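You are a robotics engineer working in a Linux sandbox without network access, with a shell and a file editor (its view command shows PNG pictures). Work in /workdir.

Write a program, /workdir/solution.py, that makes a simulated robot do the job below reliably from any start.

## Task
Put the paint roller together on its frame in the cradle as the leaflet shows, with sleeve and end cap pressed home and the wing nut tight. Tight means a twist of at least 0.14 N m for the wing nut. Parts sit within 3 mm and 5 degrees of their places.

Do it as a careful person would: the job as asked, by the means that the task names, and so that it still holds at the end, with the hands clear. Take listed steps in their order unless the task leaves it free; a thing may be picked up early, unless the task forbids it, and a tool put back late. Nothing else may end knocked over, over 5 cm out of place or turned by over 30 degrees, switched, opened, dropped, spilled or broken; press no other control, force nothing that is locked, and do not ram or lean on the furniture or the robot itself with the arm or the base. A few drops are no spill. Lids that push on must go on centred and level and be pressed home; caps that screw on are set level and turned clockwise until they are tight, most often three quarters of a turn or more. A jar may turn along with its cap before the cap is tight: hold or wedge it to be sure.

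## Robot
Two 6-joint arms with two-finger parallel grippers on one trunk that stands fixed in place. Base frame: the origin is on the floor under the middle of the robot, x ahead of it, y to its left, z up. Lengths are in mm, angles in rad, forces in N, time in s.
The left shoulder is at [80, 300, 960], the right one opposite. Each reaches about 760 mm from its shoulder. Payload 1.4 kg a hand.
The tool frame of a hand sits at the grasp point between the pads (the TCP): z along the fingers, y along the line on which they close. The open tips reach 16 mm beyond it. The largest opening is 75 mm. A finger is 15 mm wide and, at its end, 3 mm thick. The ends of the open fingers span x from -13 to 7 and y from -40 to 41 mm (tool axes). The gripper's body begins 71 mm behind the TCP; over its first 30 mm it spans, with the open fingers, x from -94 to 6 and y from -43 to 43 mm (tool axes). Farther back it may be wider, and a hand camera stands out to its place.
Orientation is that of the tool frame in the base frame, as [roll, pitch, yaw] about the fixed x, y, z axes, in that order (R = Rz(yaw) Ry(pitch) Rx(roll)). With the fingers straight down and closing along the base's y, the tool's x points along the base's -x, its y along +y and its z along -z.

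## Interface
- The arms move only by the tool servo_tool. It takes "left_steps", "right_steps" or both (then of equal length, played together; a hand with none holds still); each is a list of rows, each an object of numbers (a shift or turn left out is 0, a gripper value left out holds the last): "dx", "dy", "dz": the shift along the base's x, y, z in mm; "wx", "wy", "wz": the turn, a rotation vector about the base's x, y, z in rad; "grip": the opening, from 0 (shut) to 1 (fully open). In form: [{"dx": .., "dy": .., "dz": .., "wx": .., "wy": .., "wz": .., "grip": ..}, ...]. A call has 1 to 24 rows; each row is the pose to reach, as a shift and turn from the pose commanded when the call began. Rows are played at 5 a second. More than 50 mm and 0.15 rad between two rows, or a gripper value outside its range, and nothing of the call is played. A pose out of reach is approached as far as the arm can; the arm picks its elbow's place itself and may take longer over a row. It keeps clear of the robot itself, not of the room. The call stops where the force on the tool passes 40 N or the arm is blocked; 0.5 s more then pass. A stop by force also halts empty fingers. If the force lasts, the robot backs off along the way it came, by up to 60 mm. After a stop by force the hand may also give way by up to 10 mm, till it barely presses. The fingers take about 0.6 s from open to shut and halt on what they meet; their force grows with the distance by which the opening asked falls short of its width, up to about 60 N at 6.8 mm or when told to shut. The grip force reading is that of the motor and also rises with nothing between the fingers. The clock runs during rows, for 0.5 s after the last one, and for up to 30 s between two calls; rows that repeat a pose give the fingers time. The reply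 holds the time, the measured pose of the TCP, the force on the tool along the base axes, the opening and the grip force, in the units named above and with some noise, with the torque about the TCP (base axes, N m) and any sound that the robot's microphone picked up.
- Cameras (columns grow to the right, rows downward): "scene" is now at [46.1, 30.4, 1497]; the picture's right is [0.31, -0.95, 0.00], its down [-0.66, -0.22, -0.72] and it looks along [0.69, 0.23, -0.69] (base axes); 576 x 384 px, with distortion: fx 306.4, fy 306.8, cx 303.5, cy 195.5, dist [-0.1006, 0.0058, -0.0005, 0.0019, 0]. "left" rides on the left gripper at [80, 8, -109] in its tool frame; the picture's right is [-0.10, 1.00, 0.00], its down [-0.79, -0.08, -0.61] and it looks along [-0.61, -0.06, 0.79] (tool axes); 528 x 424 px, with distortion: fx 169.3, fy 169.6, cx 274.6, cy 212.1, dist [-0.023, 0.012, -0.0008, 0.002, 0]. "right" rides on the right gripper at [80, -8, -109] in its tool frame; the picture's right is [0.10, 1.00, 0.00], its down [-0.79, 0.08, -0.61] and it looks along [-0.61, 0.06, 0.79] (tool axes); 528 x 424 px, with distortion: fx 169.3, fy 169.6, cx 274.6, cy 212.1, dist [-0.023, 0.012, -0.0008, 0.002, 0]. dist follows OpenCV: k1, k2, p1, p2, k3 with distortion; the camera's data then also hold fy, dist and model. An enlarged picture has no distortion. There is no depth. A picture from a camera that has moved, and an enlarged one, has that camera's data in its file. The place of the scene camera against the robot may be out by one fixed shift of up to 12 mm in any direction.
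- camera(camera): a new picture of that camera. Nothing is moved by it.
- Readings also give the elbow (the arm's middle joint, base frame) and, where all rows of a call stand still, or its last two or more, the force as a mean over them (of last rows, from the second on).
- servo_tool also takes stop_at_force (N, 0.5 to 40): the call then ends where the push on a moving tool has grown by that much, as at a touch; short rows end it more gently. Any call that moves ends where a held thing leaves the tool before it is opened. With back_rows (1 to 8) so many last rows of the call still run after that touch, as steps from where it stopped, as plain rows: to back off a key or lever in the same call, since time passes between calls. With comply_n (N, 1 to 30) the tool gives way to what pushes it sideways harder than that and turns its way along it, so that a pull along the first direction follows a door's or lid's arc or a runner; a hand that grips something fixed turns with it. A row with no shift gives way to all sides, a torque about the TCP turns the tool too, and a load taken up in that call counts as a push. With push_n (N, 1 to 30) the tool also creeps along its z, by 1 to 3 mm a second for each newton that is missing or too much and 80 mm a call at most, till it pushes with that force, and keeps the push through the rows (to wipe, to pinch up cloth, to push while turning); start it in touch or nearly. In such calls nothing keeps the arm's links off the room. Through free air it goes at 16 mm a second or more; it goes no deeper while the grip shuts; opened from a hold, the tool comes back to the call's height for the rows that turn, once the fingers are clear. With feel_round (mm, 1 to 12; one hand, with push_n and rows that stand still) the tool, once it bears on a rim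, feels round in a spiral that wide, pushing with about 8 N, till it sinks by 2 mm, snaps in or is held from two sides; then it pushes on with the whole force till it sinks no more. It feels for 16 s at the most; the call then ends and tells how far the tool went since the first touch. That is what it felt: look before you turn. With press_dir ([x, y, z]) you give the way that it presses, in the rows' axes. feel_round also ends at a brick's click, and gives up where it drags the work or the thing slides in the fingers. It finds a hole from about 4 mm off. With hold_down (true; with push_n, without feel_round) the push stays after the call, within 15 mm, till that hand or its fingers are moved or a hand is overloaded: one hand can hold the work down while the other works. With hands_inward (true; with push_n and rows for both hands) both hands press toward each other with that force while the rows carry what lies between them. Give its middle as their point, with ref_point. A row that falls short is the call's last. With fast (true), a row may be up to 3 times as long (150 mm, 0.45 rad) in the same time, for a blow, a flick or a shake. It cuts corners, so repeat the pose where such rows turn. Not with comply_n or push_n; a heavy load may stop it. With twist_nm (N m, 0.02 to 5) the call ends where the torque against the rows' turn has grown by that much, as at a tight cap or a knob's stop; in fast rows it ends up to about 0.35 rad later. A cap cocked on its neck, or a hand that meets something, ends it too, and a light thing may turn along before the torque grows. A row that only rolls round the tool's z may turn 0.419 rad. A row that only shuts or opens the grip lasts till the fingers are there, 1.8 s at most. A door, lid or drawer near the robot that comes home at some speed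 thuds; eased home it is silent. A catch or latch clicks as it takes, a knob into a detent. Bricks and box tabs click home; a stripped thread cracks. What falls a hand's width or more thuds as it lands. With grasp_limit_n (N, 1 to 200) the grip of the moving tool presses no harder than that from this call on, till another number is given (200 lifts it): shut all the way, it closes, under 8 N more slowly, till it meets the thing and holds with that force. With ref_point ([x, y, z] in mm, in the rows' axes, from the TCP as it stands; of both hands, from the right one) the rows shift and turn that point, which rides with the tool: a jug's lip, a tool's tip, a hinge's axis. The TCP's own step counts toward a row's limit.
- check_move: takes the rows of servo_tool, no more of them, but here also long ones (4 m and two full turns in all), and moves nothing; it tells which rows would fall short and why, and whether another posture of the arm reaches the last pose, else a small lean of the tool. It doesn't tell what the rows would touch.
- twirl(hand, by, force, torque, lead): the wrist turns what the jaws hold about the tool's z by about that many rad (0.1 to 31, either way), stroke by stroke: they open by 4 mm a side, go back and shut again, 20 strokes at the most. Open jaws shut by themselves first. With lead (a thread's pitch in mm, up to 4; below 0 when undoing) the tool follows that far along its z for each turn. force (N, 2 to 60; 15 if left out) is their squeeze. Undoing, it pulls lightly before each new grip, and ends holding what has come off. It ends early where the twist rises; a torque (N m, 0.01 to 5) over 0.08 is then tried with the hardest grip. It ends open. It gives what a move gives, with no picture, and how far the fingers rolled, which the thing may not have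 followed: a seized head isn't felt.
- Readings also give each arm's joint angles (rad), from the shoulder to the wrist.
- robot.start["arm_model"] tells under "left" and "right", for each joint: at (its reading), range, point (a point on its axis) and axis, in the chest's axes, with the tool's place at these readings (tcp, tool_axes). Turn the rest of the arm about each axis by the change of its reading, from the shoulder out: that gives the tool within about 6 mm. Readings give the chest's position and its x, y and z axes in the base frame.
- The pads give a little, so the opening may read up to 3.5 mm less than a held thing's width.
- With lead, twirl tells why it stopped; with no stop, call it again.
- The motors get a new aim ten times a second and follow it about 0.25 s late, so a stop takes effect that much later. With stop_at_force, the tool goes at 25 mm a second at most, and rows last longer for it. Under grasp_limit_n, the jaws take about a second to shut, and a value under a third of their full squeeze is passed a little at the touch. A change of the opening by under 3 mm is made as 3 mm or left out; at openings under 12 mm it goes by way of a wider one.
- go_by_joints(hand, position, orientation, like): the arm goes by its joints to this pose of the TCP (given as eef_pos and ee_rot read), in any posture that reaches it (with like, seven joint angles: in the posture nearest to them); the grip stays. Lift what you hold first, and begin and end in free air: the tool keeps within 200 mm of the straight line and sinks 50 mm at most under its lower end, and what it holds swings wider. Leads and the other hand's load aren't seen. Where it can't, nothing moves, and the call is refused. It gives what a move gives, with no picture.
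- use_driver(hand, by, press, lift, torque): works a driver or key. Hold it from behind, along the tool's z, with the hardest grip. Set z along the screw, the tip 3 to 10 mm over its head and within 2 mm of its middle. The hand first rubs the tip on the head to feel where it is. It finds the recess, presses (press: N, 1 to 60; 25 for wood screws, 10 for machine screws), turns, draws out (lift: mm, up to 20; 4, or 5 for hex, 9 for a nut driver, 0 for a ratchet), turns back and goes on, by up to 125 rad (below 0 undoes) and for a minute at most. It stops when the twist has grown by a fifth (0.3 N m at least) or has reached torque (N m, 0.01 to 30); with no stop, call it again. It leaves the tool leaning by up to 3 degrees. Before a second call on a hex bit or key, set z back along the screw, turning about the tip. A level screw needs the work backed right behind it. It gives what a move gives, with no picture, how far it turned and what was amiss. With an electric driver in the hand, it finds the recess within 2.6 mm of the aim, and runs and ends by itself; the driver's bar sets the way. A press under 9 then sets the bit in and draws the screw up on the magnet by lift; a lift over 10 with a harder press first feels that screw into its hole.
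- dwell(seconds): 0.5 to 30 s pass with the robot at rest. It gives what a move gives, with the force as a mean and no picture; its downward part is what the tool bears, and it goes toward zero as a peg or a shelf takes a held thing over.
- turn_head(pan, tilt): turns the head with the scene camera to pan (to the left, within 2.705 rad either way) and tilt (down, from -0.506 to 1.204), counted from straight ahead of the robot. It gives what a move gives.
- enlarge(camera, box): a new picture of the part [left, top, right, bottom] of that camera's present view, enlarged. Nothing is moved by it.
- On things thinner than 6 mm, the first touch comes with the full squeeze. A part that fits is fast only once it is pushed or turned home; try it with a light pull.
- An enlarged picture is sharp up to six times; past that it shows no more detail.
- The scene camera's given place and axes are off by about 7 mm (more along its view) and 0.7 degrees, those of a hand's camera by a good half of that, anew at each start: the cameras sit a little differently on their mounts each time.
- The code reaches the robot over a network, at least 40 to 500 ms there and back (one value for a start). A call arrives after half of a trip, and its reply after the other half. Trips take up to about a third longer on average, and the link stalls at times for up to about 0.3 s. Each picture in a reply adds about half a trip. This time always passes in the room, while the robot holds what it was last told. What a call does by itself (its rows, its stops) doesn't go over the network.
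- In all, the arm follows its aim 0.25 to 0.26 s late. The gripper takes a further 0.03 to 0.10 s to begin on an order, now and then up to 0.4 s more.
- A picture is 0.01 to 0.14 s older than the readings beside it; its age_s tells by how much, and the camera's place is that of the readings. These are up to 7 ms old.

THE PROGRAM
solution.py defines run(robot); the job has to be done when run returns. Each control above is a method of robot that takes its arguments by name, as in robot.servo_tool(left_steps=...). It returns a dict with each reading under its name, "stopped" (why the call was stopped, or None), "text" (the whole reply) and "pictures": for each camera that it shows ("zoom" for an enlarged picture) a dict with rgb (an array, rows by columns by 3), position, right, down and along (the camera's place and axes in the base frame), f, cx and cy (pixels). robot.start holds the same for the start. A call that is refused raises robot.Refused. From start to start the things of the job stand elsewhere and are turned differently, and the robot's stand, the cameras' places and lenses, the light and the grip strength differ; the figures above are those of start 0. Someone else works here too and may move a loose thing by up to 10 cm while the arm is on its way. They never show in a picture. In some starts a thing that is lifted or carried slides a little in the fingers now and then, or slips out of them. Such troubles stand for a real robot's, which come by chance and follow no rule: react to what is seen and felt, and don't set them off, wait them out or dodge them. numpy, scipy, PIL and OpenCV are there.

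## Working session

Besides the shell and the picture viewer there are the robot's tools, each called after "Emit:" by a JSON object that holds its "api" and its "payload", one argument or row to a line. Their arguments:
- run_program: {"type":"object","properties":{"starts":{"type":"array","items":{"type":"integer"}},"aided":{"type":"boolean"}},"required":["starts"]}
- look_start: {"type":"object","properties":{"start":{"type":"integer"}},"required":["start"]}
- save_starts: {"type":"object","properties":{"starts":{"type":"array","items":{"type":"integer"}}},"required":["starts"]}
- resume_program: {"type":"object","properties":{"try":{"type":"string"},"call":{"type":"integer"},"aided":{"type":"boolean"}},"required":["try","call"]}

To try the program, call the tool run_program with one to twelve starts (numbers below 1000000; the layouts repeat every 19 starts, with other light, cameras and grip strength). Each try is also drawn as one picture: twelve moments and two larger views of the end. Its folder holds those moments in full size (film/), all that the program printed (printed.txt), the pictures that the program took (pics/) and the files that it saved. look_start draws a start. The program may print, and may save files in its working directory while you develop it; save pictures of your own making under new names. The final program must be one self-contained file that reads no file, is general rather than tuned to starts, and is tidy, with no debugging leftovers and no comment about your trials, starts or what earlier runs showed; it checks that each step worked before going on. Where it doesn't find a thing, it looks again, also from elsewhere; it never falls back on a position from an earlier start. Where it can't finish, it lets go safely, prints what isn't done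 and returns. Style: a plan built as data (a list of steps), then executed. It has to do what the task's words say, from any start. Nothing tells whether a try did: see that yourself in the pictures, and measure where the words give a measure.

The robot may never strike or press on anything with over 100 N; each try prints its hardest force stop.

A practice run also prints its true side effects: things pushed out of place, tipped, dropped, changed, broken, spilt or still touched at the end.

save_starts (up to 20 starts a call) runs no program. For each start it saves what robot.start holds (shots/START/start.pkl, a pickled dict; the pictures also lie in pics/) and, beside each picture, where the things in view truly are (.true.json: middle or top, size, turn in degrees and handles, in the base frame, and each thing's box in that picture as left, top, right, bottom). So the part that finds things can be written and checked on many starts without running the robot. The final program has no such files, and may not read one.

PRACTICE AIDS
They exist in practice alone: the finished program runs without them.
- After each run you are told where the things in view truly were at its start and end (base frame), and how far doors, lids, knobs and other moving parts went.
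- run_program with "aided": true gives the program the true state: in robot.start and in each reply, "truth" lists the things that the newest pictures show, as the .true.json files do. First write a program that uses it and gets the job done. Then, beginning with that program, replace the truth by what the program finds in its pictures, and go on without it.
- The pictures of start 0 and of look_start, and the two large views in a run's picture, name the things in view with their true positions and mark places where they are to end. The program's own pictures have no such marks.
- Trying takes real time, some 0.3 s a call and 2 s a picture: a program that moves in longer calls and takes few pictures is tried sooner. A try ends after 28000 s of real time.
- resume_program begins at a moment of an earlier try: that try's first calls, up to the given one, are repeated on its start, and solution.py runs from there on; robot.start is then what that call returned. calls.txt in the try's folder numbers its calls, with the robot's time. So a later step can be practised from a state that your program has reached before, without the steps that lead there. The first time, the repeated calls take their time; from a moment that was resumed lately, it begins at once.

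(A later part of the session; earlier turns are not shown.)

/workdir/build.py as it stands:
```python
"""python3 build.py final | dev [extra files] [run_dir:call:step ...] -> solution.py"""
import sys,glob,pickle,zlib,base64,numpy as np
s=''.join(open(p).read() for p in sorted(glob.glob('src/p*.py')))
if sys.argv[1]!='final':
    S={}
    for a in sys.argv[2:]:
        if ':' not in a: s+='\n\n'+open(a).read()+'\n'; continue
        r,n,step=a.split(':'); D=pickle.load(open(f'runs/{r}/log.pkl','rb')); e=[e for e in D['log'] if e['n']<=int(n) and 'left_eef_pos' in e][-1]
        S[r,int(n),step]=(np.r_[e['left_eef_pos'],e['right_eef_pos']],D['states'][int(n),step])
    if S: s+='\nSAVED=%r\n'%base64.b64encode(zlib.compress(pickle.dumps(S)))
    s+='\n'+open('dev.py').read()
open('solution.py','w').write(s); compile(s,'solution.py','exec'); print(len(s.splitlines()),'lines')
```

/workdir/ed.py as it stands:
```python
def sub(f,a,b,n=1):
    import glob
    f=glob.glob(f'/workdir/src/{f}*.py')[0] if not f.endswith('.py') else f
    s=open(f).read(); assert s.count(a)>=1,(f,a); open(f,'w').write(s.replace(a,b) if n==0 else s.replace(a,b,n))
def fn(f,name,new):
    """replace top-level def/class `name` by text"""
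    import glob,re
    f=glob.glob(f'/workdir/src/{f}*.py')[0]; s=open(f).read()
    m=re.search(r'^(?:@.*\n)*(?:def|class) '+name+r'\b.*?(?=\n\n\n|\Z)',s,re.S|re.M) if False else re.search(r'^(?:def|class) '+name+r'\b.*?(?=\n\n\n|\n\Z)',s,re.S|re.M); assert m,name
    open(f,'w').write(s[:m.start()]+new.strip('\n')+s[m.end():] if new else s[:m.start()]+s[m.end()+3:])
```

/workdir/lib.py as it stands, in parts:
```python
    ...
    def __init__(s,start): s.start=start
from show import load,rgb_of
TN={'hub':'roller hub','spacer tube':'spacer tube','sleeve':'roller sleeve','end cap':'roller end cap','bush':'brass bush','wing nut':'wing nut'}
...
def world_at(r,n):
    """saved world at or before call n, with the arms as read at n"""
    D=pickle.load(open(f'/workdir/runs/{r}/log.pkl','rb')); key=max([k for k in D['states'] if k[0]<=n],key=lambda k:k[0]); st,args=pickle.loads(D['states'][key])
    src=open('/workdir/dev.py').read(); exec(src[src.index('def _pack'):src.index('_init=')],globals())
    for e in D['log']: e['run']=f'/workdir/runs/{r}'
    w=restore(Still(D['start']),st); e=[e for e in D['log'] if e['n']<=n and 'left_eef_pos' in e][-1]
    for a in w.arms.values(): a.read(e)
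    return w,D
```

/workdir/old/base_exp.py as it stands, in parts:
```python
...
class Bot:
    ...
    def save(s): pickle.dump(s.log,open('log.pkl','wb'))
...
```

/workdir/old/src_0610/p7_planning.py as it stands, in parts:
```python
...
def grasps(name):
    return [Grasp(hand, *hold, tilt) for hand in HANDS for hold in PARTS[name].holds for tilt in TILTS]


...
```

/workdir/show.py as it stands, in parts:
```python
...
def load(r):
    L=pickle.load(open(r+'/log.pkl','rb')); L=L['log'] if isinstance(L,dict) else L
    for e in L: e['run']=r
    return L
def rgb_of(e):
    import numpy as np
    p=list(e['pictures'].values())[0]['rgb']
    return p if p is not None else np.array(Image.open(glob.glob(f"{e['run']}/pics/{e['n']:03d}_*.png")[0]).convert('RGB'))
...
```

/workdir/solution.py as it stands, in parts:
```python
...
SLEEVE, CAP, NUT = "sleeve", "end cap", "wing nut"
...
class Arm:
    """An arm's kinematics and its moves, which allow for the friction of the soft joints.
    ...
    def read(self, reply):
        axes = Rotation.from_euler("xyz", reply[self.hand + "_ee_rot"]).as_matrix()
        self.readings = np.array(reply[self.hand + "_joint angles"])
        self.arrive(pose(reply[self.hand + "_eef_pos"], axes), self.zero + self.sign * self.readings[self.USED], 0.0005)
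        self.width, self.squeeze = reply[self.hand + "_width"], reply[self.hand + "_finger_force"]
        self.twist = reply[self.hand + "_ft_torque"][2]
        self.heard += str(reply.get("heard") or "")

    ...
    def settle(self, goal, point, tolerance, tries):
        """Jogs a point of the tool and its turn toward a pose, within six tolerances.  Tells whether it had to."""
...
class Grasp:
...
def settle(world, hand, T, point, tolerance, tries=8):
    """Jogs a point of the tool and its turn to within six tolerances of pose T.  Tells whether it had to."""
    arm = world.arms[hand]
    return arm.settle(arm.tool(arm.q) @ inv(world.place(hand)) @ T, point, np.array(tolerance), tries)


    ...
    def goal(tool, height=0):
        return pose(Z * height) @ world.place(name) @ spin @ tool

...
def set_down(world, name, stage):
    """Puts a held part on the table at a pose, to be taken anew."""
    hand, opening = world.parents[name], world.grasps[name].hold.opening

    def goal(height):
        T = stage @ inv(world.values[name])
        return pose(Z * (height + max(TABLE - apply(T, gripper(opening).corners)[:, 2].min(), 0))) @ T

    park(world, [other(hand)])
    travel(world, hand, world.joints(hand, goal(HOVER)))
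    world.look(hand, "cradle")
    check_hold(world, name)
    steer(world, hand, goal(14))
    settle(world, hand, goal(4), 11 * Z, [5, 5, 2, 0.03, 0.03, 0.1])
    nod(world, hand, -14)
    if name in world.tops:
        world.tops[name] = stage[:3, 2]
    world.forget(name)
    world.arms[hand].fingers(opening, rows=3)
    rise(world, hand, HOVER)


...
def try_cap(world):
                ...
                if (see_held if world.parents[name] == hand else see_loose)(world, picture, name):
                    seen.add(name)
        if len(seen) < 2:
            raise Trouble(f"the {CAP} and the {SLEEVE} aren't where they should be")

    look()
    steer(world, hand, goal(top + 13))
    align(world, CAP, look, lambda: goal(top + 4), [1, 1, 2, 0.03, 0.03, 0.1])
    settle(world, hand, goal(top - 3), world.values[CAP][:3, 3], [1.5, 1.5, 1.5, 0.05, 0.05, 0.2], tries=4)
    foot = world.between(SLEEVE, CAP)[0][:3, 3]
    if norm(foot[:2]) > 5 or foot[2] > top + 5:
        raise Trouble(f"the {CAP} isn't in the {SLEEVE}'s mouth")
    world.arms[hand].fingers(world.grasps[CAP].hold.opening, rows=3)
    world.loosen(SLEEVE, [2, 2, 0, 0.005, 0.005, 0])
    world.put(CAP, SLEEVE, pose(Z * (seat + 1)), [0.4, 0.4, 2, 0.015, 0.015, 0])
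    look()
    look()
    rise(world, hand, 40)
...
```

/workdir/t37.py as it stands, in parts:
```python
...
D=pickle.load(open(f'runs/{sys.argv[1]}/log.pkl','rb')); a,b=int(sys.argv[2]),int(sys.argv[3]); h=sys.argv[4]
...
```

```bash
cd /workdir; cat t37.py; python3 t37.py 047_start50 44 57 left; sed -n 1,40p runs/047_start50/notes.txt | cut -c1-140; python3 show.py runs/047_start50 '42-60,373-400' v/m1.png 4 0.7
```

```text
from lib import *
D=pickle.load(open(f'runs/{sys.argv[1]}/log.pkl','rb')); a,b=int(sys.argv[2]),int(sys.argv[3]); h=sys.argv[4]
for e in D['log']:
    if a<=e['n']<=b and h+'_eef_pos' in e:
        R=Rotation.from_euler('xyz',e[h+'_ee_rot']).as_matrix(); t=[x for x in e.get('truth',[]) or [] if x['name']=='wing nut']
        print(e['n'],e['name'][:6],len(e['args'].get(h+'_steps',[])),np.array(e[h+'_eef_pos']),'yaw %.1f'%(np.arctan2(-R[0,1],R[1,1])/DEG),'F',np.array(e[h+'_force']),'T',np.array(e[h+'_ft_torque']),'w',e[h+'_width'],e[h+'_finger_force'],t and t[0].get('yaw'))
    elif a<=e['n']<=b: t=[x for x in e.get('truth',[]) or [] if x['name']=='wing nut']; print(e['n'],e['name'],t and t[0].get('yaw'))
44 enlarge 97.0
45 servo_ 5 [567.5  62.2 873.2] yaw -7.5 F [ 6.4 -2.  -0.3] T [-0.01  0.01 -0.04] w 20.1 22.4 97.0
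46 servo_ 8 [618.8 189.7 927.6] yaw 3.5 F [ 4.4 -1.5  0.4] T [-0.01  0.06  0.06] w 20.1 22.0 97.0
47 servo_ 14 [426.9 418.8 812.4] yaw 22.5 F [ 3.2 -0.1 -1.4] T [-0.02  0.03  0.04] w 20.1 22.3 97.0
48 enlarge 97.0
49 enlarge 97.0
50 servo_ 7 [422.6 418.8 765.1] yaw 22.6 F [-0.5  0.2  1. ] T [0.   0.05 0.05] w 20.1 22.6 97.0
51 servo_ 3 [420.2 418.5 757.4] yaw 22.7 F [ 0.3 -0.5 -0.7] T [-0.01 -0.02 -0.01] w 20.1 22.0 97.0
52 servo_ 3 [424.3 418.8 756.9] yaw 22.5 F [ 0.1  0.9 -0.9] T [ 0.   -0.02  0.  ] w 20.1 22.6 97.0
53 servo_ 8 [423.5 418.6 754.9] yaw 22.6 F [-3.1 -2.1 10.5] T [ 0.04 -0.02  0.04] w 20.1 22.5 97.0
54 servo_ 3 [421.9 421.4 753.1] yaw 22.7 F [0.  0.6 0.3] T [ 0.03 -0.01  0.  ] w 39.9 0.1 97.0
55 go_by_ 0 [421.9 421.8 753.2] yaw 22.8 F [-0.5 -0.4  0.3] T [ 0.   -0.02 -0.02] w 33.0 0.1 97.0
56 servo_ 5 [422.  421.8 792.5] yaw 22.8 F [ 1.  -0.2 -1.5] T [ 0.02 -0.05  0.  ] w 33.0 0.1 97.0
57 servo_ 14 [ 225.3  320.2 1004.2] yaw 0.0 F [-0.4  0.2 -1.9] T [ 0.02 -0.06  0.01] w 33.0 0.0 97.0
[0 t0] > get_ready ()
[8 t9] > calibrate (left)
[16 t29] > calibrate (right)
[22 t44] > make_room ()
[22 t44] > survey ()
[30 t44]     ease = 0.55
[30 t44]     ease = 0.55
[30 t44]     ease = 0.52
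[30 t44]     ease = 0.55
[30 t44]     ease = -1
[30 t44]     ease = 0.18
[30 t44] > move_aside (bush)
[30 t44]     choose = (l/10/28,T[592.  53. 740.],T[433. 423. 740.])
[30 t44] > pick (bush,l/10/28,T[592.  53. 740.])
[44 t111]    held [ 0.79  0.02 -0.52 -0.54 -0.46 -0.34] w 20.70
[44 t111] > set_down (bush,T[433. 423. 740.])
[54 t128] STOP stopped in row 2 (left hand): the force on the tool passed its limit at 40 N (the readings are from after the stop); the comm
[54 t128] TROUBLE stopped in row 2 (left hand): the force on the tool passed its limit at 40 N (the readings are from after the stop); the c
[54 t128] > recover ()
[57 t133] > make_room ()
[57 t133]     ease = 0.55
[57 t133]     ease = 0.55
[57 t133]     ease = 0.52
[57 t133]     ease = 0.55
[57 t133] > survey ()
[59 t133]     ease = 0.49
[59 t133]     ease = 0.39
[59 t133] > mount (hub)
[59 t133] > survey ()
[60 t133]     choose = (l/19.5/48,T[550. 189. 740.],None)
[60 t133] > pick (hub,l/19.5/48,T[550. 189. 740.])
[74 t159]    held [ 0.42 -0.09  0.2  -0.36 -0.03  0.17] w 36.30
[74 t159] > thread (hub)
[81 t169]    at [ -2.45   2.57 223.84] lean [0.07 0.18] w 36.30
[84 t172]    at [ -1.47  -0.42 205.87] lean [0.28 0.1 ] w 36.30
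[89 t176]    at [ -1.75  -2.21 196.54] lean [ 1.27 -0.14] w 36.30
[94 t181]    at [ -0.3    0.74 196.71] lean [ 0.86 -0.98] w 36.30
[97 t183]    at [ -0.59   0.09 196.67] lean [ 1.06 -0.6 ] w 36.30
[100 t185]    at [ -0.6    0.12 197.02] lean [ 0.95 -0.67] w 36.30
[103 t188]    at [ -0.27   0.56 180.24] lean [ 3.23 -1.4 ] w 36.30Traceback (most recent call last):
  File "/workdir/show.py", line 31, in <module>
    ims=[drawn(r,e,len(sys.argv)<8) for r in sorted(glob.glob(sys.argv[1])) for e in eval('L[%s]'%a,dict(L=[e for e in load(r) if e['pictures'] and ok(e)]))]
         ~~~~~^^^^^^^^^^^^^^^^^^^^^
  File "/workdir/show.py", line 21, in drawn
    im=Image.fromarray(rgb_of(e)); d=ImageDraw.Draw(im); t=f"{r.split('start')[-1]}: {e['n']} {e['tag']} {e['args']['camera']}"
                       ~~~~~~^^^
  File "/workdir/show.py", line 19, in rgb_of
    return p if p is not None else np.array(Image.open(glob.glob(f"{e['run']}/pics/{e['n']:03d}_*.png")[0]).convert('RGB'))
                                                       ~~~~~~~~~~~~~~~~~~~~~~~~~~~~~~~~~~~~~~~~~~~~~~~~^^^
IndexError: list index out of range
```

View /workdir/v/m1.png

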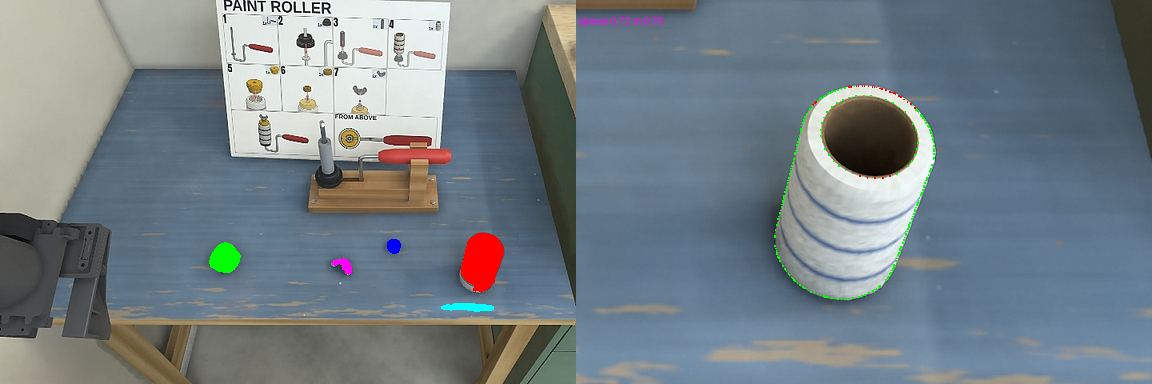

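```bash
cd /workdir; ls runs/047_start50/pics/*.png | wc -l; ls runs/047_start50/pics/*.png | xargs -n1 basename | tr '\n' ' ' | cut -c1-1500; python3 -c "
from show import load
L=load('runs/047_start50'); print([e['n'] for e in L if e['pictures']][:120])"
```

```text
262
000_left.png 000_right.png 000_scene.png 007_scene.png 008_zoom.png 009_zoom.png 010_zoom.png 013_zoom.png 018_zoom.png 021_zoom.png 023_zoom.png 026_zoom.png 028_zoom.png 030_zoom.png 031_zoom.png 033_zoom.png 035_zoom.png 036_zoom.png 038_zoom.png 039_zoom.png 044_zoom.png 047_zoom.png 054_zoom.png 057_zoom.png 062_zoom.png 063_zoom.png 074_zoom.png 076_zoom.png 077_zoom.png 079_zoom.png 082_zoom.png 087_zoom.png 090_zoom.png 093_zoom.png 099_zoom.png 100_zoom.png 101_zoom.png 103_zoom.png 104_zoom.png 109_zoom.png 110_zoom.png 114_zoom.png 115_zoom.png 117_zoom.png 118_zoom.png 121_zoom.png 122_zoom.png 124_zoom.png 125_zoom.png 130_zoom.png 131_zoom.png 135_zoom.png 139_zoom.png 141_zoom.png 146_zoom.png 149_zoom.png 154_zoom.png 155_zoom.png 156_zoom.png 158_zoom.png 159_zoom.png 166_zoom.png 167_zoom.png 169_zoom.png 170_zoom.png 175_zoom.png 176_zoom.png 179_zoom.png 180_zoom.png 183_zoom.png 186_zoom.png 192_zoom.png 195_zoom.png 198_zoom.png 203_zoom.png 204_zoom.png 212_zoom.png 213_zoom.png 214_zoom.png 217_zoom.png 219_zoom.png 223_zoom.png 225_zoom.png 228_zoom.png 234_zoom.png 235_zoom.png 236_zoom.png 238_zoom.png 239_zoom.png 242_zoom.png 243_zoom.png 249_zoom.png 250_zoom.png 251_zoom.png 252_zoom.png 258_zoom.png 260_zoom.png 263_zoom.png 267_zoom.png 271_zoom.png 274_zoom.png 275_zoom.png 282_zoom.png 283_zoom.png 286_zoom.png 288_zoom.png 293_zoom.png 295_zoom.png 298_zoom.png 303_zoom.png 304_zoom.png 305_zoom.png 307_zoom.png 308_zoom.png 312_zoom.png 31
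[6, 7, 8, 9, 11, 15, 17, 19, 21, 23, 24, 25, 26, 27, 28, 29, 30, 33, 35, 41, 44, 48, 49, 58, 59, 60, 62, 64, 69, 71, 74, 79, 80, 81, 83, 84, 88, 89, 93, 94, 96, 97, 99, 100, 102, 103, 107, 108, 111, 114, 116, 121, 124, 128, 129, 130, 132, 133, 139, 140, 142, 143, 147, 148, 151, 152, 154, 157, 162, 165, 168, 172, 173, 181, 182, 183, 185, 187, 191, 193, 196, 201, 202, 203, 205, 206, 209, 210, 216, 217, 218, 219, 224, 226, 229, 233, 236, 239, 240, 247, 248, 250, 252, 257, 259, 262, 266, 267, 268, 270, 271, 275, 276, 278, 279, 281, 282, 285, 286, 289]
```

```bash
cd /workdir; python3 - <<'E'
from ed import *
sub('show.py',"    for e in L: e['run']=r\n","    name_pics(r,L)\n")
sub('show.py',"def rgb_of(e):","""def name_pics(r,L):
    fs=sorted(glob.glob(r+'/pics/*.png'),key=lambda f:int(f.split('/')[-1].split('_')[0]))[3:]
    for e,f in zip([e for e in L if e['pictures']],fs): e['file']=f
def rgb_of(e):""")
sub('show.py',"""Image.open(glob.glob(f"{e['run']}/pics/{e['n']:03d}_*.png")[0])""","Image.open(e['file'])")
sub('lib.py',"    for e in D['log']: e['run']=f'/workdir/runs/{r}'\n","    name_pics(f'/workdir/runs/{r}',D['log'])\n")
sub('lib.py',"import load,rgb_of","import load,rgb_of,name_pics")
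E
python3 show.py runs/047_start50 '42-50,373-412' v/m1.png 4 0.7;  python3 t37.py 047_start50 372 416 left
```

```text
372 enlarge 97.0
373 servo_ 13 [423.8 417.3 816.7] yaw 21.6 F [-2.4  0.5  0.5] T [-0.01  0.04 -0.05] w 44.1 0.1 97.0
374 enlarge 97.0
375 servo_ 7 [424.8 418.8 768.2] yaw 21.7 F [0.6 0.1 0.8] T [ 0.01  0.03 -0.04] w 44.1 0.1 97.0
376 enlarge 97.0
377 servo_ 3 [425.3 417.8 762.4] yaw 21.6 F [ 0.5  0.9 -0.4] T [ 0.   -0.04 -0.02] w 44.1 0.0 97.0
378 servo_ 3 [425.  418.7 758.6] yaw 21.7 F [-1.5  0.2 -0.2] T [-0.02 -0.02  0.  ] w 44.1 0.1 97.0
379 servo_ 3 [424.1 419.1 753.9] yaw 22.1 F [-0.2  0.3  0.5] T [ 0.   -0.01 -0.02] w 44.1 0.0 97.0
380 servo_ 3 [424.8 419.4 755.1] yaw 22.3 F [ 1.  -0.1  0. ] T [0.03 0.02 0.02] w 44.1 0.0 97.0
381 enlarge 97.0
382 servo_ 6 [424.9 419.2 755.1] yaw 22.2 F [-0.1  0.   2.5] T [-0.01 -0.03 -0.04] w 20.4 21.0 97.0
383 servo_ 6 [424.4 418.6 814.5] yaw 22.2 F [-0.5  0.5 -1.5] T [-0.02 -0.03  0.  ] w 0.0 27.4 97.0
384 go_by_ 0 [423.4 418.7 814.1] yaw 22.3 F [-0.6  0.1 -0.9] T [0.02 0.   0.  ] w 0.0 27.4 97.0
385 servo_ 6 [423.4 418.7 814.1] yaw 22.3 F [ 0.2  0.5 -0.2] T [ 0.03  0.03 -0.01] w 0.0 27.1 97.0
386 servo_ 3 [423.3 418.9 814.1] yaw 22.4 F [0.  0.  1.2] T [0.01 0.02 0.02] w 15.9 0.0 97.0
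387 servo_ 13 [ 230.1  320.1 1010.5] yaw 0.2 F [0.3 0.3 1.4] T [ 0.04 -0.07  0.01] w 15.9 0.0 97.0
388 enlarge 97.0
389 enlarge 97.0
390 servo_ 13 [416.  421.4 813.2] yaw 21.1 F [-0.6 -0.7  2.5] T [-0.02  0.07 -0.06] w 44.1 0.1 97.0
391 enlarge 97.0
392 servo_ 7 [416.8 421.8 765.1] yaw 21.6 F [-0.2 -0.1  2.1] T [-0.03  0.05  0.  ] w 44.1 0.0 97.0
393 enlarge 97.0
394 servo_ 3 [417.3 421.1 760. ] yaw 21.4 F [ 0.3  0.5 -0.8] T [ 0.    0.01 -0.01] w 44.1 0.1 97.0
395 servo_ 3 [417.8 421.2 756.6] yaw 21.3 F [ 1.3  0.3 -0.8] T [ 0.01 -0.01 -0.02] w 44.1 0.0 97.0
396 servo_ 3 [416.2 421.2 753.4] yaw 21.4 F [ 0.9 -0.7 -0.7] T [ 0.03  0.02 -0.02] w 44.1 0.1 97.0
397 enlarge 97.0
398 servo_ 6 [416.3 421.3 753.4] yaw 21.4 F [0.6 0.2 0.6] T [ 0.02 -0.03  0.02] w 20.7 21.0 97.0
399 servo_ 6 [417.6 420.7 813. ] yaw 21.3 F [ 0.1  0.3 -1.7] T [ 0.03 -0.05  0.03] w 9.9 0.0 97.0
400 go_by_ 0 [417.2 420.5 812.7] yaw 21.3 F [-0.8  0.2 -0.3] T [0.04 0.   0.02] w 0.0 36.4 97.0
401 servo_ 6 [417.2 420.5 812.7] yaw 21.3 F [0.3 0.  0.2] T [-0.01  0.    0.02] w 0.0 36.6 97.0
402 servo_ 3 [417.2 420.6 812.7] yaw 21.3 F [ 0.   0.4 -0.6] T [ 0.03  0.01 -0.03] w 15.9 0.1 97.0
403 servo_ 13 [ 230.   319.3 1010.5] yaw 0.2 F [ 0.1  0.6 -1.2] T [ 0.03 -0.05  0.02] w 15.9 0.1 97.0
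404 enlarge 97.0
405 enlarge 97.0
406 enlarge 97.0
407 servo_ 13 [421.3 424.1 809.2] yaw 20.6 F [ 0.1 -0.8  1.5] T [-0.01  0.06 -0.06] w 44.1 0.0 97.0
408 enlarge 97.0
409 servo_ 7 [417.7 423.6 760.2] yaw 20.6 F [-0.2 -0.9  0.8] T [-0.03  0.08 -0.02] w 44.1 0.1 97.0
410 enlarge 97.0
411 servo_ 3 [419.4 423.7 754.9] yaw 20.9 F [ 1.3  1.6 -2.2] T [-0.02 -0.03 -0.01] w 44.1 0.1 97.0
412 servo_ 3 [420.1 425.  751.3] yaw 21.0 F [ 1.   0.1 -0.9] T [ 0.02  0.05 -0.01] w 44.1 0.0 97.0
413 servo_ 3 [418.6 425.3 749.2] yaw 21.2 F [ 0.5 -1.2  0.4] T [ 0.01  0.   -0.01] w 44.1 0.0 97.0
414 servo_ 3 [419.3 425.  749.9] yaw 21.0 F [ 0.  -0.2 -0.3] T [-0.04  0.05  0.01] w 44.1 0.1 97.0
415 enlarge 97.0
416 servo_ 6 [419.4 424.7 749.9] yaw 21.0 F [0.4 0.1 0.8] T [ 0.   -0.06 -0.03] w 20.7 21.7 97.0
```

View /workdir/v/m1.png

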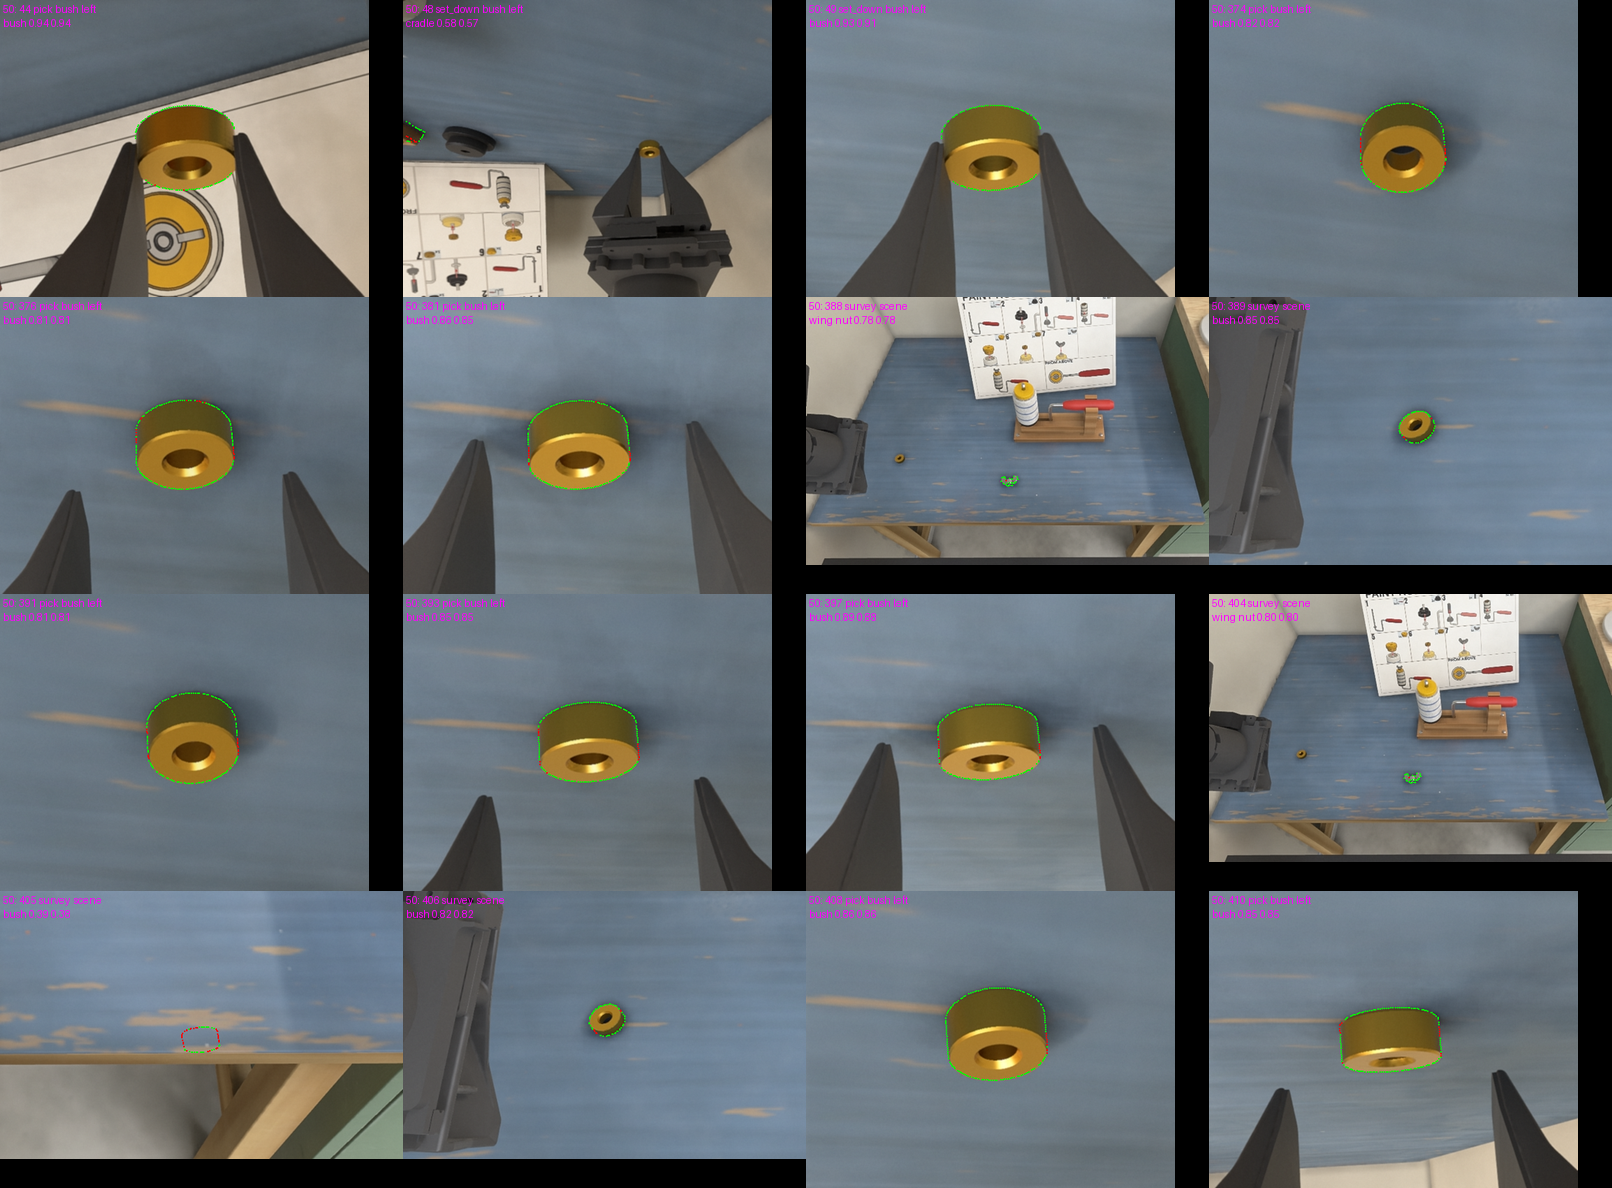

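```bash
cd /workdir; python3 show.py runs/047_start46 '186-201' v/a.png 4 0.7; python3 show.py runs/047_start53 '184-196,274-285' v/b.png 4 0.7; python3 -c "
from PIL import Image
a=Image.open('v/a.png');b=Image.open('v/b.png');W=Image.new('RGB',(max(a.width,b.width),a.height+b.height));W.paste(a,(0,0));W.paste(b,(0,a.height));W.save('v/m1.png')"; cat > t45.py <<'E'
from lib import *
r,a,b=sys.argv[1],int(sys.argv[2]),int(sys.argv[3])
for e in load('runs/'+r):
    if a<=e['n']<=b:
        T={t['name']:t for t in e.get('truth',[]) or []}
        h='left' if 'left_steps' in e['args'] else 'right' if 'right_steps' in e['args'] else None
        print(e['n'],e['name'][:6],h and (np.array(e[h+'_eef_pos']),np.array(e[h+'_force']),e[h+'_width']),[(T[n]['centre'],T[n].get('tilt')) for n in sys.argv[4:] if n in T])
E
python3 t45.py 047_start46 186 201 'roller end cap' 'roller sleeve'; python3 t45.py 047_start53 184 222 'roller end cap' 'roller sleeve'
```

```text
186 servo_ (array([438.4, 179.8, 871.1]), array([-0.1,  0.3, -0.1]), 44.7) [([441.0, 176.0, 856.0], 1), ([441.0, 175.0, 790.0], 180)]
187 enlarg None [([441.0, 176.0, 856.0], 1), ([441.0, 175.0, 790.0], 180)]
188 enlarg None [([441.0, 176.0, 856.0], 1), ([441.0, 175.0, 790.0], 180)]
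189 servo_ (array([438.1, 178.8, 871. ]), array([-0.7,  0.3, -0.1]), 44.7) [([441.0, 175.0, 856.0], 1), ([441.0, 175.0, 790.0], 180)]
190 servo_ (array([438.3, 178.4, 871.1]), array([-0.1,  0.3,  0.3]), 44.7) [([441.0, 175.0, 856.0], 1), ([441.0, 175.0, 790.0], 180)]
191 enlarg None [([441.0, 175.0, 856.0], 1), ([441.0, 175.0, 790.0], 180)]
192 enlarg None [([441.0, 175.0, 856.0], 1), ([441.0, 175.0, 790.0], 180)]
193 servo_ (array([439.6, 178.3, 867. ]), array([-0.2, -0.5,  0.1]), 44.7) [([442.0, 174.0, 852.0], 1), ([441.0, 175.0, 790.0], 180)]
194 servo_ (array([437.6, 178.5, 864.3]), array([-0.7, -0.2, -0.7]), 44.7) [([440.0, 174.0, 849.0], 2), ([441.0, 175.0, 790.0], 179)]
195 servo_ (array([438. , 178.1, 864.7]), array([-0.6,  0.6, -0.8]), 44.7) [([441.0, 174.0, 849.0], 2), ([441.0, 175.0, 790.0], 180)]
196 servo_ (array([437.9, 178.1, 864.7]), array([ 0.5, -0.6, -0.1]), 67.7) [([442.0, 175.0, 844.0], 8), ([441.0, 175.0, 790.0], 180)]
197 enlarg None [([442.0, 175.0, 844.0], 8), ([441.0, 175.0, 790.0], 180)]
198 enlarg None [([442.0, 175.0, 844.0], 8), ([441.0, 175.0, 790.0], 180)]
199 enlarg None [([442.0, 175.0, 844.0], 8), ([441.0, 175.0, 790.0], 180)]
200 enlarg None [([442.0, 175.0, 844.0], 8), ([441.0, 175.0, 790.0], 180)]
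201 servo_ (array([436.2, 179. , 903.4]), array([-0.7,  0.5, -1.4]), 67.7) [([442.0, 175.0, 844.0], 8), ([441.0, 175.0, 790.0], 180)]
184 enlarg None [([432.0, 66.0, 868.0], 0), ([431.0, 68.0, 790.0], 180)]
185 servo_ (array([424.8,  61.2, 891.5]), array([ 0.9, -0.1, -0.3]), 43.5) [([432.0, 67.0, 863.0], 0), ([431.0, 68.0, 790.0], 180)]
186 servo_ (array([424.6,  62.3, 885.7]), array([-0.5,  1.1,  0.4]), 43.5) [([432.0, 68.0, 857.0], 1), ([431.0, 68.0, 790.0], 180)]
187 enlarg None [([432.0, 68.0, 857.0], 1), ([431.0, 68.0, 790.0], 180)]
188 enlarg None [([432.0, 68.0, 857.0], 1), ([431.0, 68.0, 790.0], 180)]
189 servo_ (array([425.1,  61.7, 881.2]), array([ 0. , -0.7, -0.3]), 43.5) [([432.0, 67.0, 853.0], 1), ([431.0, 68.0, 790.0], 180)]
190 servo_ (array([424.2,  61.2, 879.6]), array([-0.1, -0.5,  0. ]), 43.5) [([431.0, 67.0, 851.0], 2), ([431.0, 68.0, 790.0], 180)]
191 servo_ (array([424. ,  61. , 879.6]), array([ 0.3, -0.4, -0.1]), 68.5) [([431.0, 69.0, 844.0], 9), ([431.0, 68.0, 790.0], 180)]
192 enlarg None [([431.0, 69.0, 844.0], 9), ([431.0, 68.0, 790.0], 180)]
193 enlarg None [([431.0, 69.0, 844.0], 9), ([431.0, 68.0, 790.0], 180)]
194 enlarg None [([431.0, 69.0, 844.0], 9), ([431.0, 68.0, 790.0], 180)]
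195 enlarg None [([431.0, 69.0, 844.0], 9), ([431.0, 68.0, 790.0], 180)]
196 servo_ (array([421.5,  61.1, 917. ]), array([ 0.2,  0.3, -1.1]), 68.5) [([431.0, 69.0, 844.0], 9), ([431.0, 68.0, 790.0], 180)]
197 servo_ (array([421.1,  62.2, 934.2]), array([-0.4, -0.3, -0.9]), 68.5) [([431.0, 69.0, 844.0], 9), ([431.0, 68.0, 790.0], 180)]
198 servo_ (array([ 230.9, -320.5, 1008.9]), array([ 1.4,  1.1, -1.6]), 75.0) [([431.0, 69.0, 844.0], 9), ([431.0, 68.0, 790.0], 180)]
199 servo_ (array([ 229.6,  320.2, 1009.9]), array([ 1.6, -0.3,  1.7]), 68.5) [([431.0, 69.0, 844.0], 9), ([431.0, 68.0, 790.0], 180)]
200 enlarg None [([431.0, 69.0, 844.0], 9), ([431.0, 68.0, 790.0], 180)]
201 enlarg None [([431.0, 69.0, 844.0], 9), ([431.0, 68.0, 790.0], 180)]
202 servo_ (array([430.1,  56. , 916.7]), array([-1.8, -1.5,  1.4]), 67.0) [([431.0, 69.0, 844.0], 9), ([431.0, 68.0, 790.0], 180)]
203 enlarg None [([431.0, 69.0, 844.0], 9), ([431.0, 68.0, 790.0], 180)]
204 servo_ (array([428.1,  58.9, 869.6]), array([ 0.9, -0.5,  0.7]), 67.0) [([431.0, 69.0, 844.0], 9), ([431.0, 68.0, 790.0], 180)]
205 enlarg None [([431.0, 69.0, 844.0], 9), ([431.0, 68.0, 790.0], 180)]
206 servo_ (array([427.8,  57.7, 864. ]), array([-0.2, -0.2,  0.1]), 67.0) [([431.0, 69.0, 844.0], 9), ([431.0, 68.0, 790.0], 180)]
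207 servo_ (array([428.4,  57.1, 861.9]), array([-0.1,  0.8,  0. ]), 67.0) [([431.0, 69.0, 844.0], 9), ([431.0, 68.0, 790.0], 180)]
208 servo_ (array([427.3,  57.7, 859.8]), array([1.2, 1. , 0.4]), 67.0) [([431.0, 69.0, 844.0], 9), ([431.0, 68.0, 790.0], 180)]
209 servo_ (array([426.7,  57.6, 859.1]), array([-0.4, -0.8,  0. ]), 67.0) [([431.0, 69.0, 844.0], 9), ([431.0, 68.0, 790.0], 180)]
210 servo_ (array([427. ,  58.1, 858. ]), array([0. , 0.8, 0.3]), 67.0) [([431.0, 69.0, 844.0], 9), ([431.0, 68.0, 790.0], 180)]
211 enlarg None [([431.0, 69.0, 844.0], 9), ([431.0, 68.0, 790.0], 180)]
212 servo_ (array([427.7,  56.9, 856.3]), array([0.3, 0.6, 0. ]), 67.0) [([431.0, 69.0, 844.0], 9), ([431.0, 68.0, 790.0], 180)]
213 servo_ (array([428.5,  57. , 857.9]), array([ 0.6,  0.2, -0.6]), 67.0) [([431.0, 69.0, 844.0], 9), ([431.0, 68.0, 790.0], 180)]
214 enlarg None [([431.0, 69.0, 844.0], 9), ([431.0, 68.0, 790.0], 180)]
215 servo_ (array([428.4,  57.3, 858. ]), array([-0.6,  0.3, -0.3]), 43.5) [([430.0, 69.0, 844.0], 9), ([431.0, 68.0, 790.0], 179)]
216 servo_ (array([428.3,  55.6, 911.3]), array([-0.1,  0.4, -2.8]), 43.5) [([429.0, 68.0, 896.0], 10), ([428.0, 66.0, 842.0], 179)]
217 enlarg None [([429.0, 68.0, 896.0], 10), ([428.0, 66.0, 842.0], 179)]
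218 servo_ (array([465.7,  23.4, 907.4]), array([ 1.9,  2.7, -1.5]), 43.5) [([468.0, 33.0, 895.0], 12), ([472.0, 28.0, 840.0], 174)]
219 servo_ (array([426. ,  60.8, 889. ]), array([ 0.3, -1.8,  1.9]), 43.5) [([431.0, 67.0, 880.0], 0), ([475.0, 23.0, 790.0], 180)]
220 servo_ (array([310. , 171.7, 956.1]), array([1.1, 0.1, 1.1]), 75.0) [([431.0, 67.0, 880.0], 0), ([475.0, 23.0, 790.0], 180)]
221 enlarg None [([431.0, 67.0, 880.0], 0), ([475.0, 23.0, 790.0], 180)]
222 enlarg None [([431.0, 67.0, 880.0], 0), ([475.0, 23.0, 790.0], 180)]
```

View /workdir/v/m1.png

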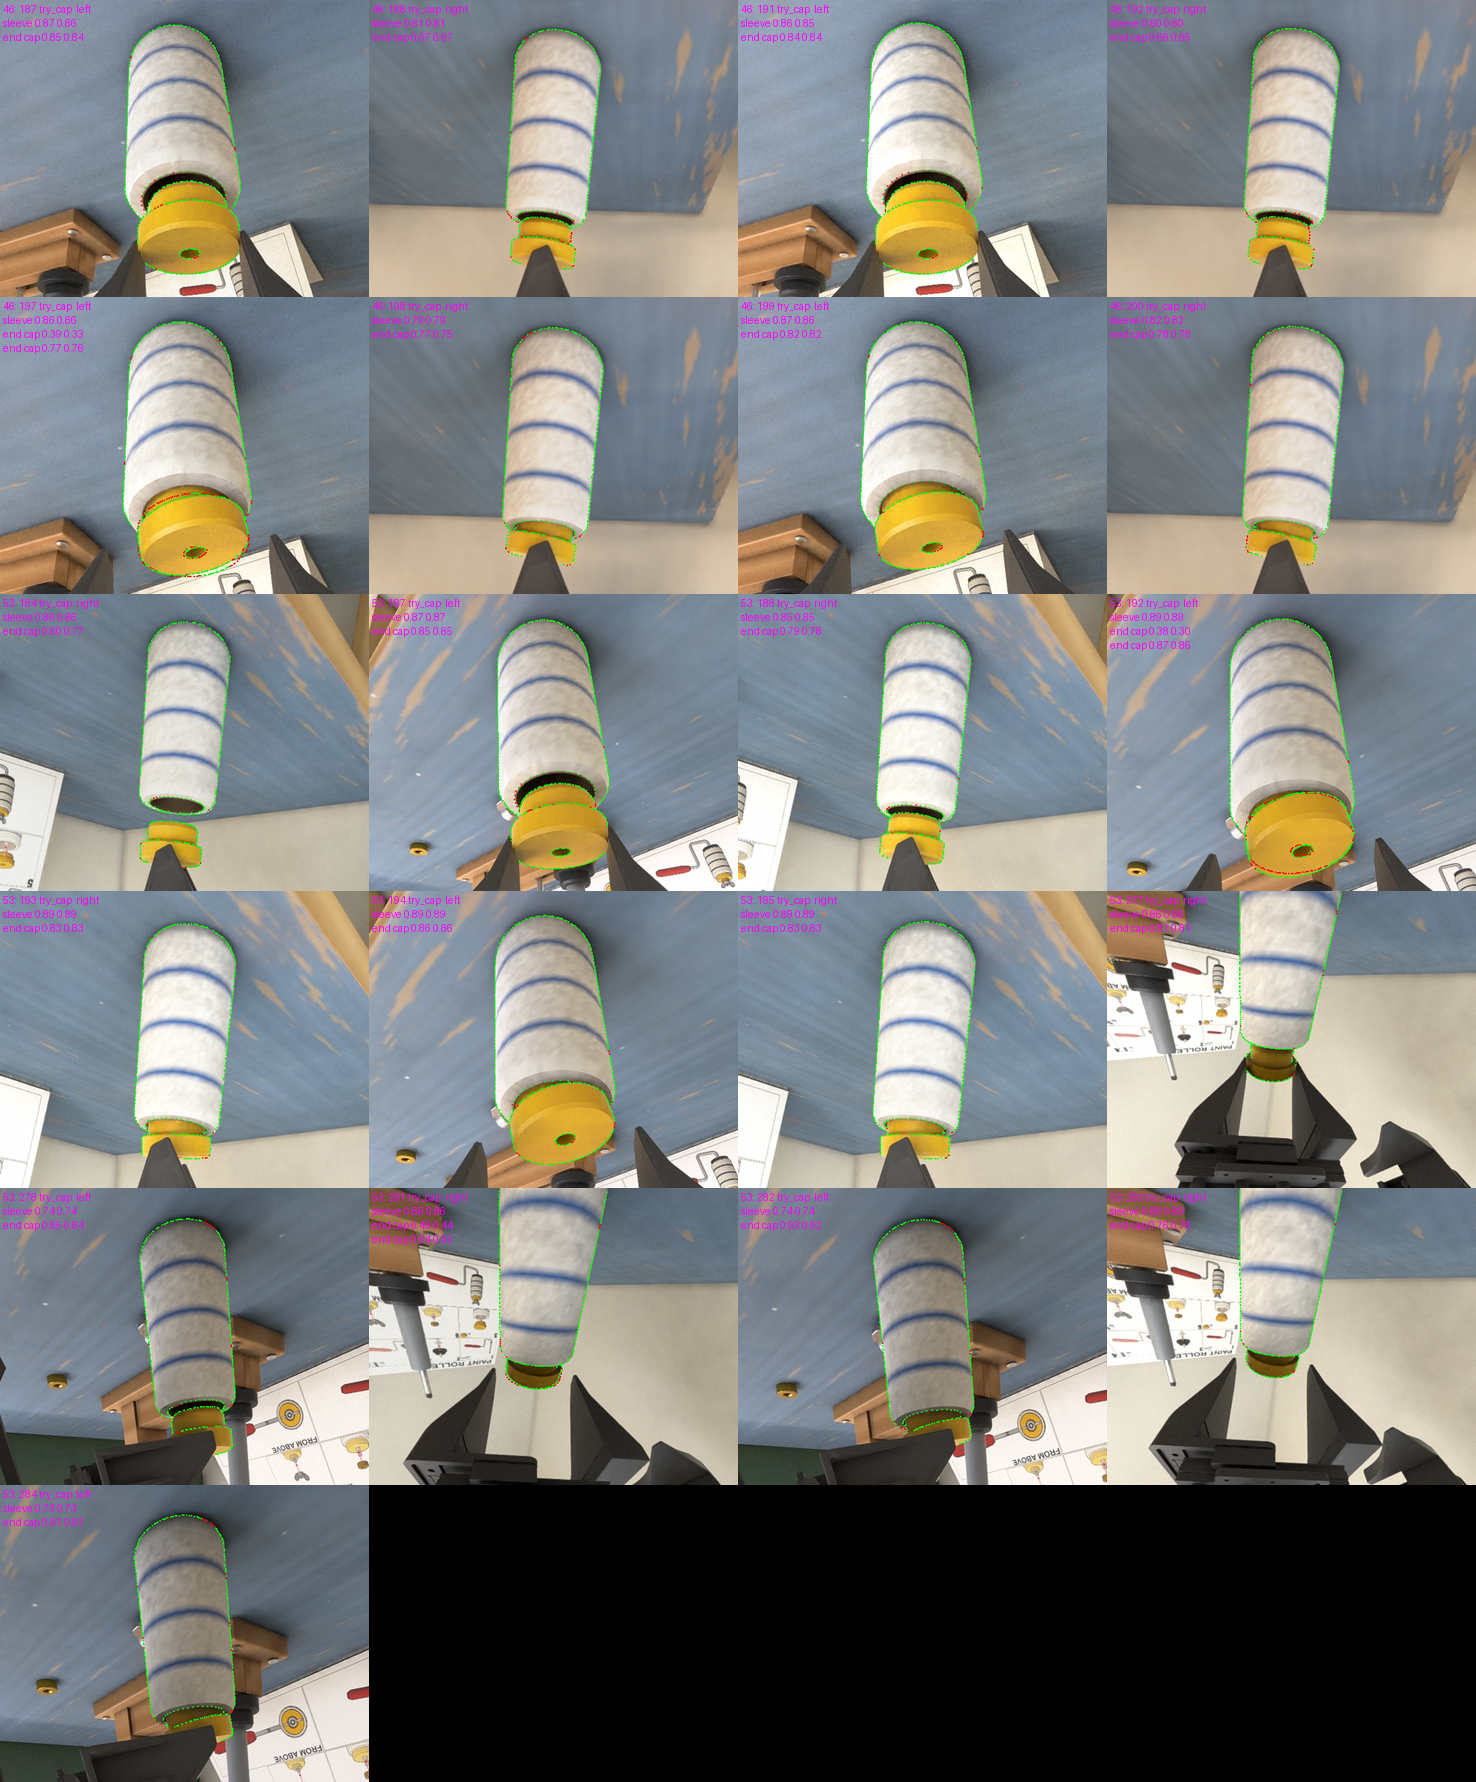

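```bash
cd /workdir; cat > t46.py <<'E'
from show import load
import sys,glob
for r in sorted(glob.glob(sys.argv[1])):
    try: L=load(r)
    except FileNotFoundError: continue
    T={}; prev=None
    for e in L:
        for t in e.get('truth',[]) or []: T[t['name']]=t
        if e['tag'].startswith('try_cap') and e['name']=='servo_tool':
            rows=e['args'].get('left_steps') or e['args']['right_steps']; h='left' if 'left_steps' in e['args'] else 'right'
            c,s=T['roller end cap'],T['roller sleeve']
            if len(rows)==3 and 'grip' in rows[0] and prev: print(r[5:],e['n'],'ins',853-prev[0][2],'tilt',prev[1],'off',prev[0][0]-prev[2][0],prev[0][1]-prev[2][1],'sl',prev[3],'-> ins',853-c['centre'][2],c.get('tilt'),'lean',round(abs(e[h+'_ee_rot'][1])*57))
            prev=(c['centre'],c.get('tilt'),s['centre'],s.get('tilt'))
E
python3 t46.py 'runs/04[467]_*'
```

```text
044_start19 221 ins 5.0 tilt 1 off 0.0 -1.0 sl 0 -> ins 13.0 0 lean 52
044_start20 248 ins 0.0 tilt 1 off 5.0 -2.0 sl 1 -> ins 7.0 16 lean 60
044_start21 180 ins 3.0 tilt 1 off 1.0 0.0 sl 0 -> ins 13.0 0 lean 43
044_start28 195 ins 5.0 tilt 1 off 1.0 -1.0 sl 0 -> ins 13.0 0 lean 40
044_start29 247 ins 4.0 tilt 1 off 1.0 0.0 sl 1 -> ins 13.0 0 lean 44
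044_start30 169 ins 3.0 tilt 1 off -1.0 1.0 sl 180 -> ins 14.0 0 lean 44
044_start32 189 ins 3.0 tilt 0 off 0.0 1.0 sl 180 -> ins 14.0 0 lean 30
044_start34 292 ins 5.0 tilt 1 off 0.0 0.0 sl 180 -> ins 14.0 0 lean 45
046_start20 347 ins 2.0 tilt 23 off -32.0 -10.0 sl 26 -> ins 698.0 6 lean 19
046_start23 186 ins 2.0 tilt 1 off 1.0 -1.0 sl 180 -> ins 14.0 0 lean 38
046_start24 338 ins 5.0 tilt 2 off 1.0 1.0 sl 0 -> ins 13.0 0 lean 24
046_start25 168 ins 3.0 tilt 1 off -1.0 1.0 sl 180 -> ins 14.0 0 lean 25
046_start26 204 ins 100.0 tilt 0 off 20.0 -399.0 sl 180 -> ins 14.0 0 lean 49
046_start31 210 ins 4.0 tilt 2 off 0.0 -1.0 sl 0 -> ins 13.0 0 lean 19
046_start32 204 ins 4.0 tilt 0 off 1.0 0.0 sl 180 -> ins 14.0 0 lean 25
046_start33 219 ins 2.0 tilt 1 off 0.0 0.0 sl 0 -> ins 13.0 0 lean 22
046_start35 181 ins 2.0 tilt 0 off 0.0 0.0 sl 180 -> ins 14.0 0 lean 41
046_start36 189 ins 3.0 tilt 1 off 0.0 0.0 sl 0 -> ins 13.0 0 lean 19
046_start37 195 ins 2.0 tilt 1 off 0.0 0.0 sl 180 -> ins 2.0 1 lean 39
047_start20 221 ins 1.0 tilt 0 off 1.0 1.0 sl 0 -> ins 13.0 0 lean 31
047_start22 184 ins 4.0 tilt 0 off 0.0 -1.0 sl 0 -> ins 13.0 0 lean 37
047_start24 300 ins 2.0 tilt 1 off 1.0 1.0 sl 0 -> ins 13.0 0 lean 37
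047_start38 211 ins 3.0 tilt 1 off 0.0 0.0 sl 0 -> ins 13.0 0 lean 24
047_start40 171 ins 3.0 tilt 2 off 0.0 1.0 sl 0 -> ins 13.0 0 lean 21
047_start46 196 ins 4.0 tilt 2 off 0.0 -1.0 sl 180 -> ins 9.0 8 lean 23
047_start46 236 ins 3.0 tilt 2 off 1.0 0.0 sl 180 -> ins 14.0 0 lean 82
047_start46 431 ins 100.0 tilt 0 off -34.0 -389.0 sl 179 -> ins 14.0 0 lean 41
047_start47 183 ins 4.0 tilt 1 off 0.0 1.0 sl 0 -> ins 13.0 0 lean 44
047_start48 180 ins 2.0 tilt 1 off 0.0 0.0 sl 0 -> ins 13.0 0 lean 24
047_start49 182 ins 2.0 tilt 1 off 1.0 0.0 sl 180 -> ins 14.0 0 lean 43
047_start50 215 ins 3.0 tilt 1 off 1.0 0.0 sl 0 -> ins 13.0 0 lean 19
047_start53 191 ins 2.0 tilt 2 off 0.0 -1.0 sl 180 -> ins 9.0 9 lean 34
047_start53 280 ins 2.0 tilt 2 off -1.0 0.0 sl 180 -> ins 9.0 9 lean 78
047_start53 318 ins 4.0 tilt 1 off 0.0 1.0 sl 180 -> ins 14.0 0 lean 33
047_start54 197 ins 3.0 tilt 2 off 0.0 0.0 sl 180 -> ins 14.0 0 lean 25
```

```bash
cd /workdir; cat > e52.py <<'E'
from ed import *
sub('p8','''    settle(world, hand, goal(top - 3), world.values[CAP][:3, 3], [1.5, 1.5, 1.5, 0.05, 0.05, 0.2], tries=4)
''','''    # A cap that is let go right at the mouth may cock and jam on its way down.
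    for depth in (3, 9.5):
        settle(world, hand, goal(top - depth), world.values[CAP][:3, 3], [1.5, 1.5, 1.5, 0.04, 0.04, 0.2], tries=3)
''')
sub('p8','''    hand, opening = world.parents[name], world.grasps[name].hold.opening

''','''    hand, opening = world.parents[name], min(world.grasps[name].hold.width + 14, Arm.OPENING)

''')
E
python3 e52.py; python3 build.py final; awk 'length>120' solution.py | wc -l; awk 'length>120 {print FILENAME":"FNR": "length}' src/*; python3 -m pyflakes solution.py 2>&1 | head; python3 - <<'E'
import re,collections
s=open('/workdir/solution.py').read()
names=set(re.findall(r'def (\w+)',s))|set(re.findall(r'^([A-Z_]+)\b',s,re.M))|set(re.findall(r'self\.(\w+)',s))
for n in sorted(names):
    c=len(re.findall(r'\b'+n+r'\b',s))
    if c<2: print(n,c)
E
```

```text
2144 lines
15
src/p2_shapes.py:123: 124
src/p2_shapes.py:140: 124
src/p2_shapes.py:143: 136
src/p3_vision.py:50: 121
src/p3_vision.py:156: 125
src/p5_world.py:183: 122
src/p6_survey.py:78: 123
src/p7_planning.py:36: 121
src/p7_planning.py:133: 121
src/p7_planning.py:149: 125
src/p7_planning.py:187: 121
src/p8_skills.py:36: 121
src/p8_skills.py:201: 130
src/p9_job.py:117: 123
src/p9_job.py:151: 122
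python3.13: No module named pyflakes
__len__ 1
__post_init__ 1
run 1
```

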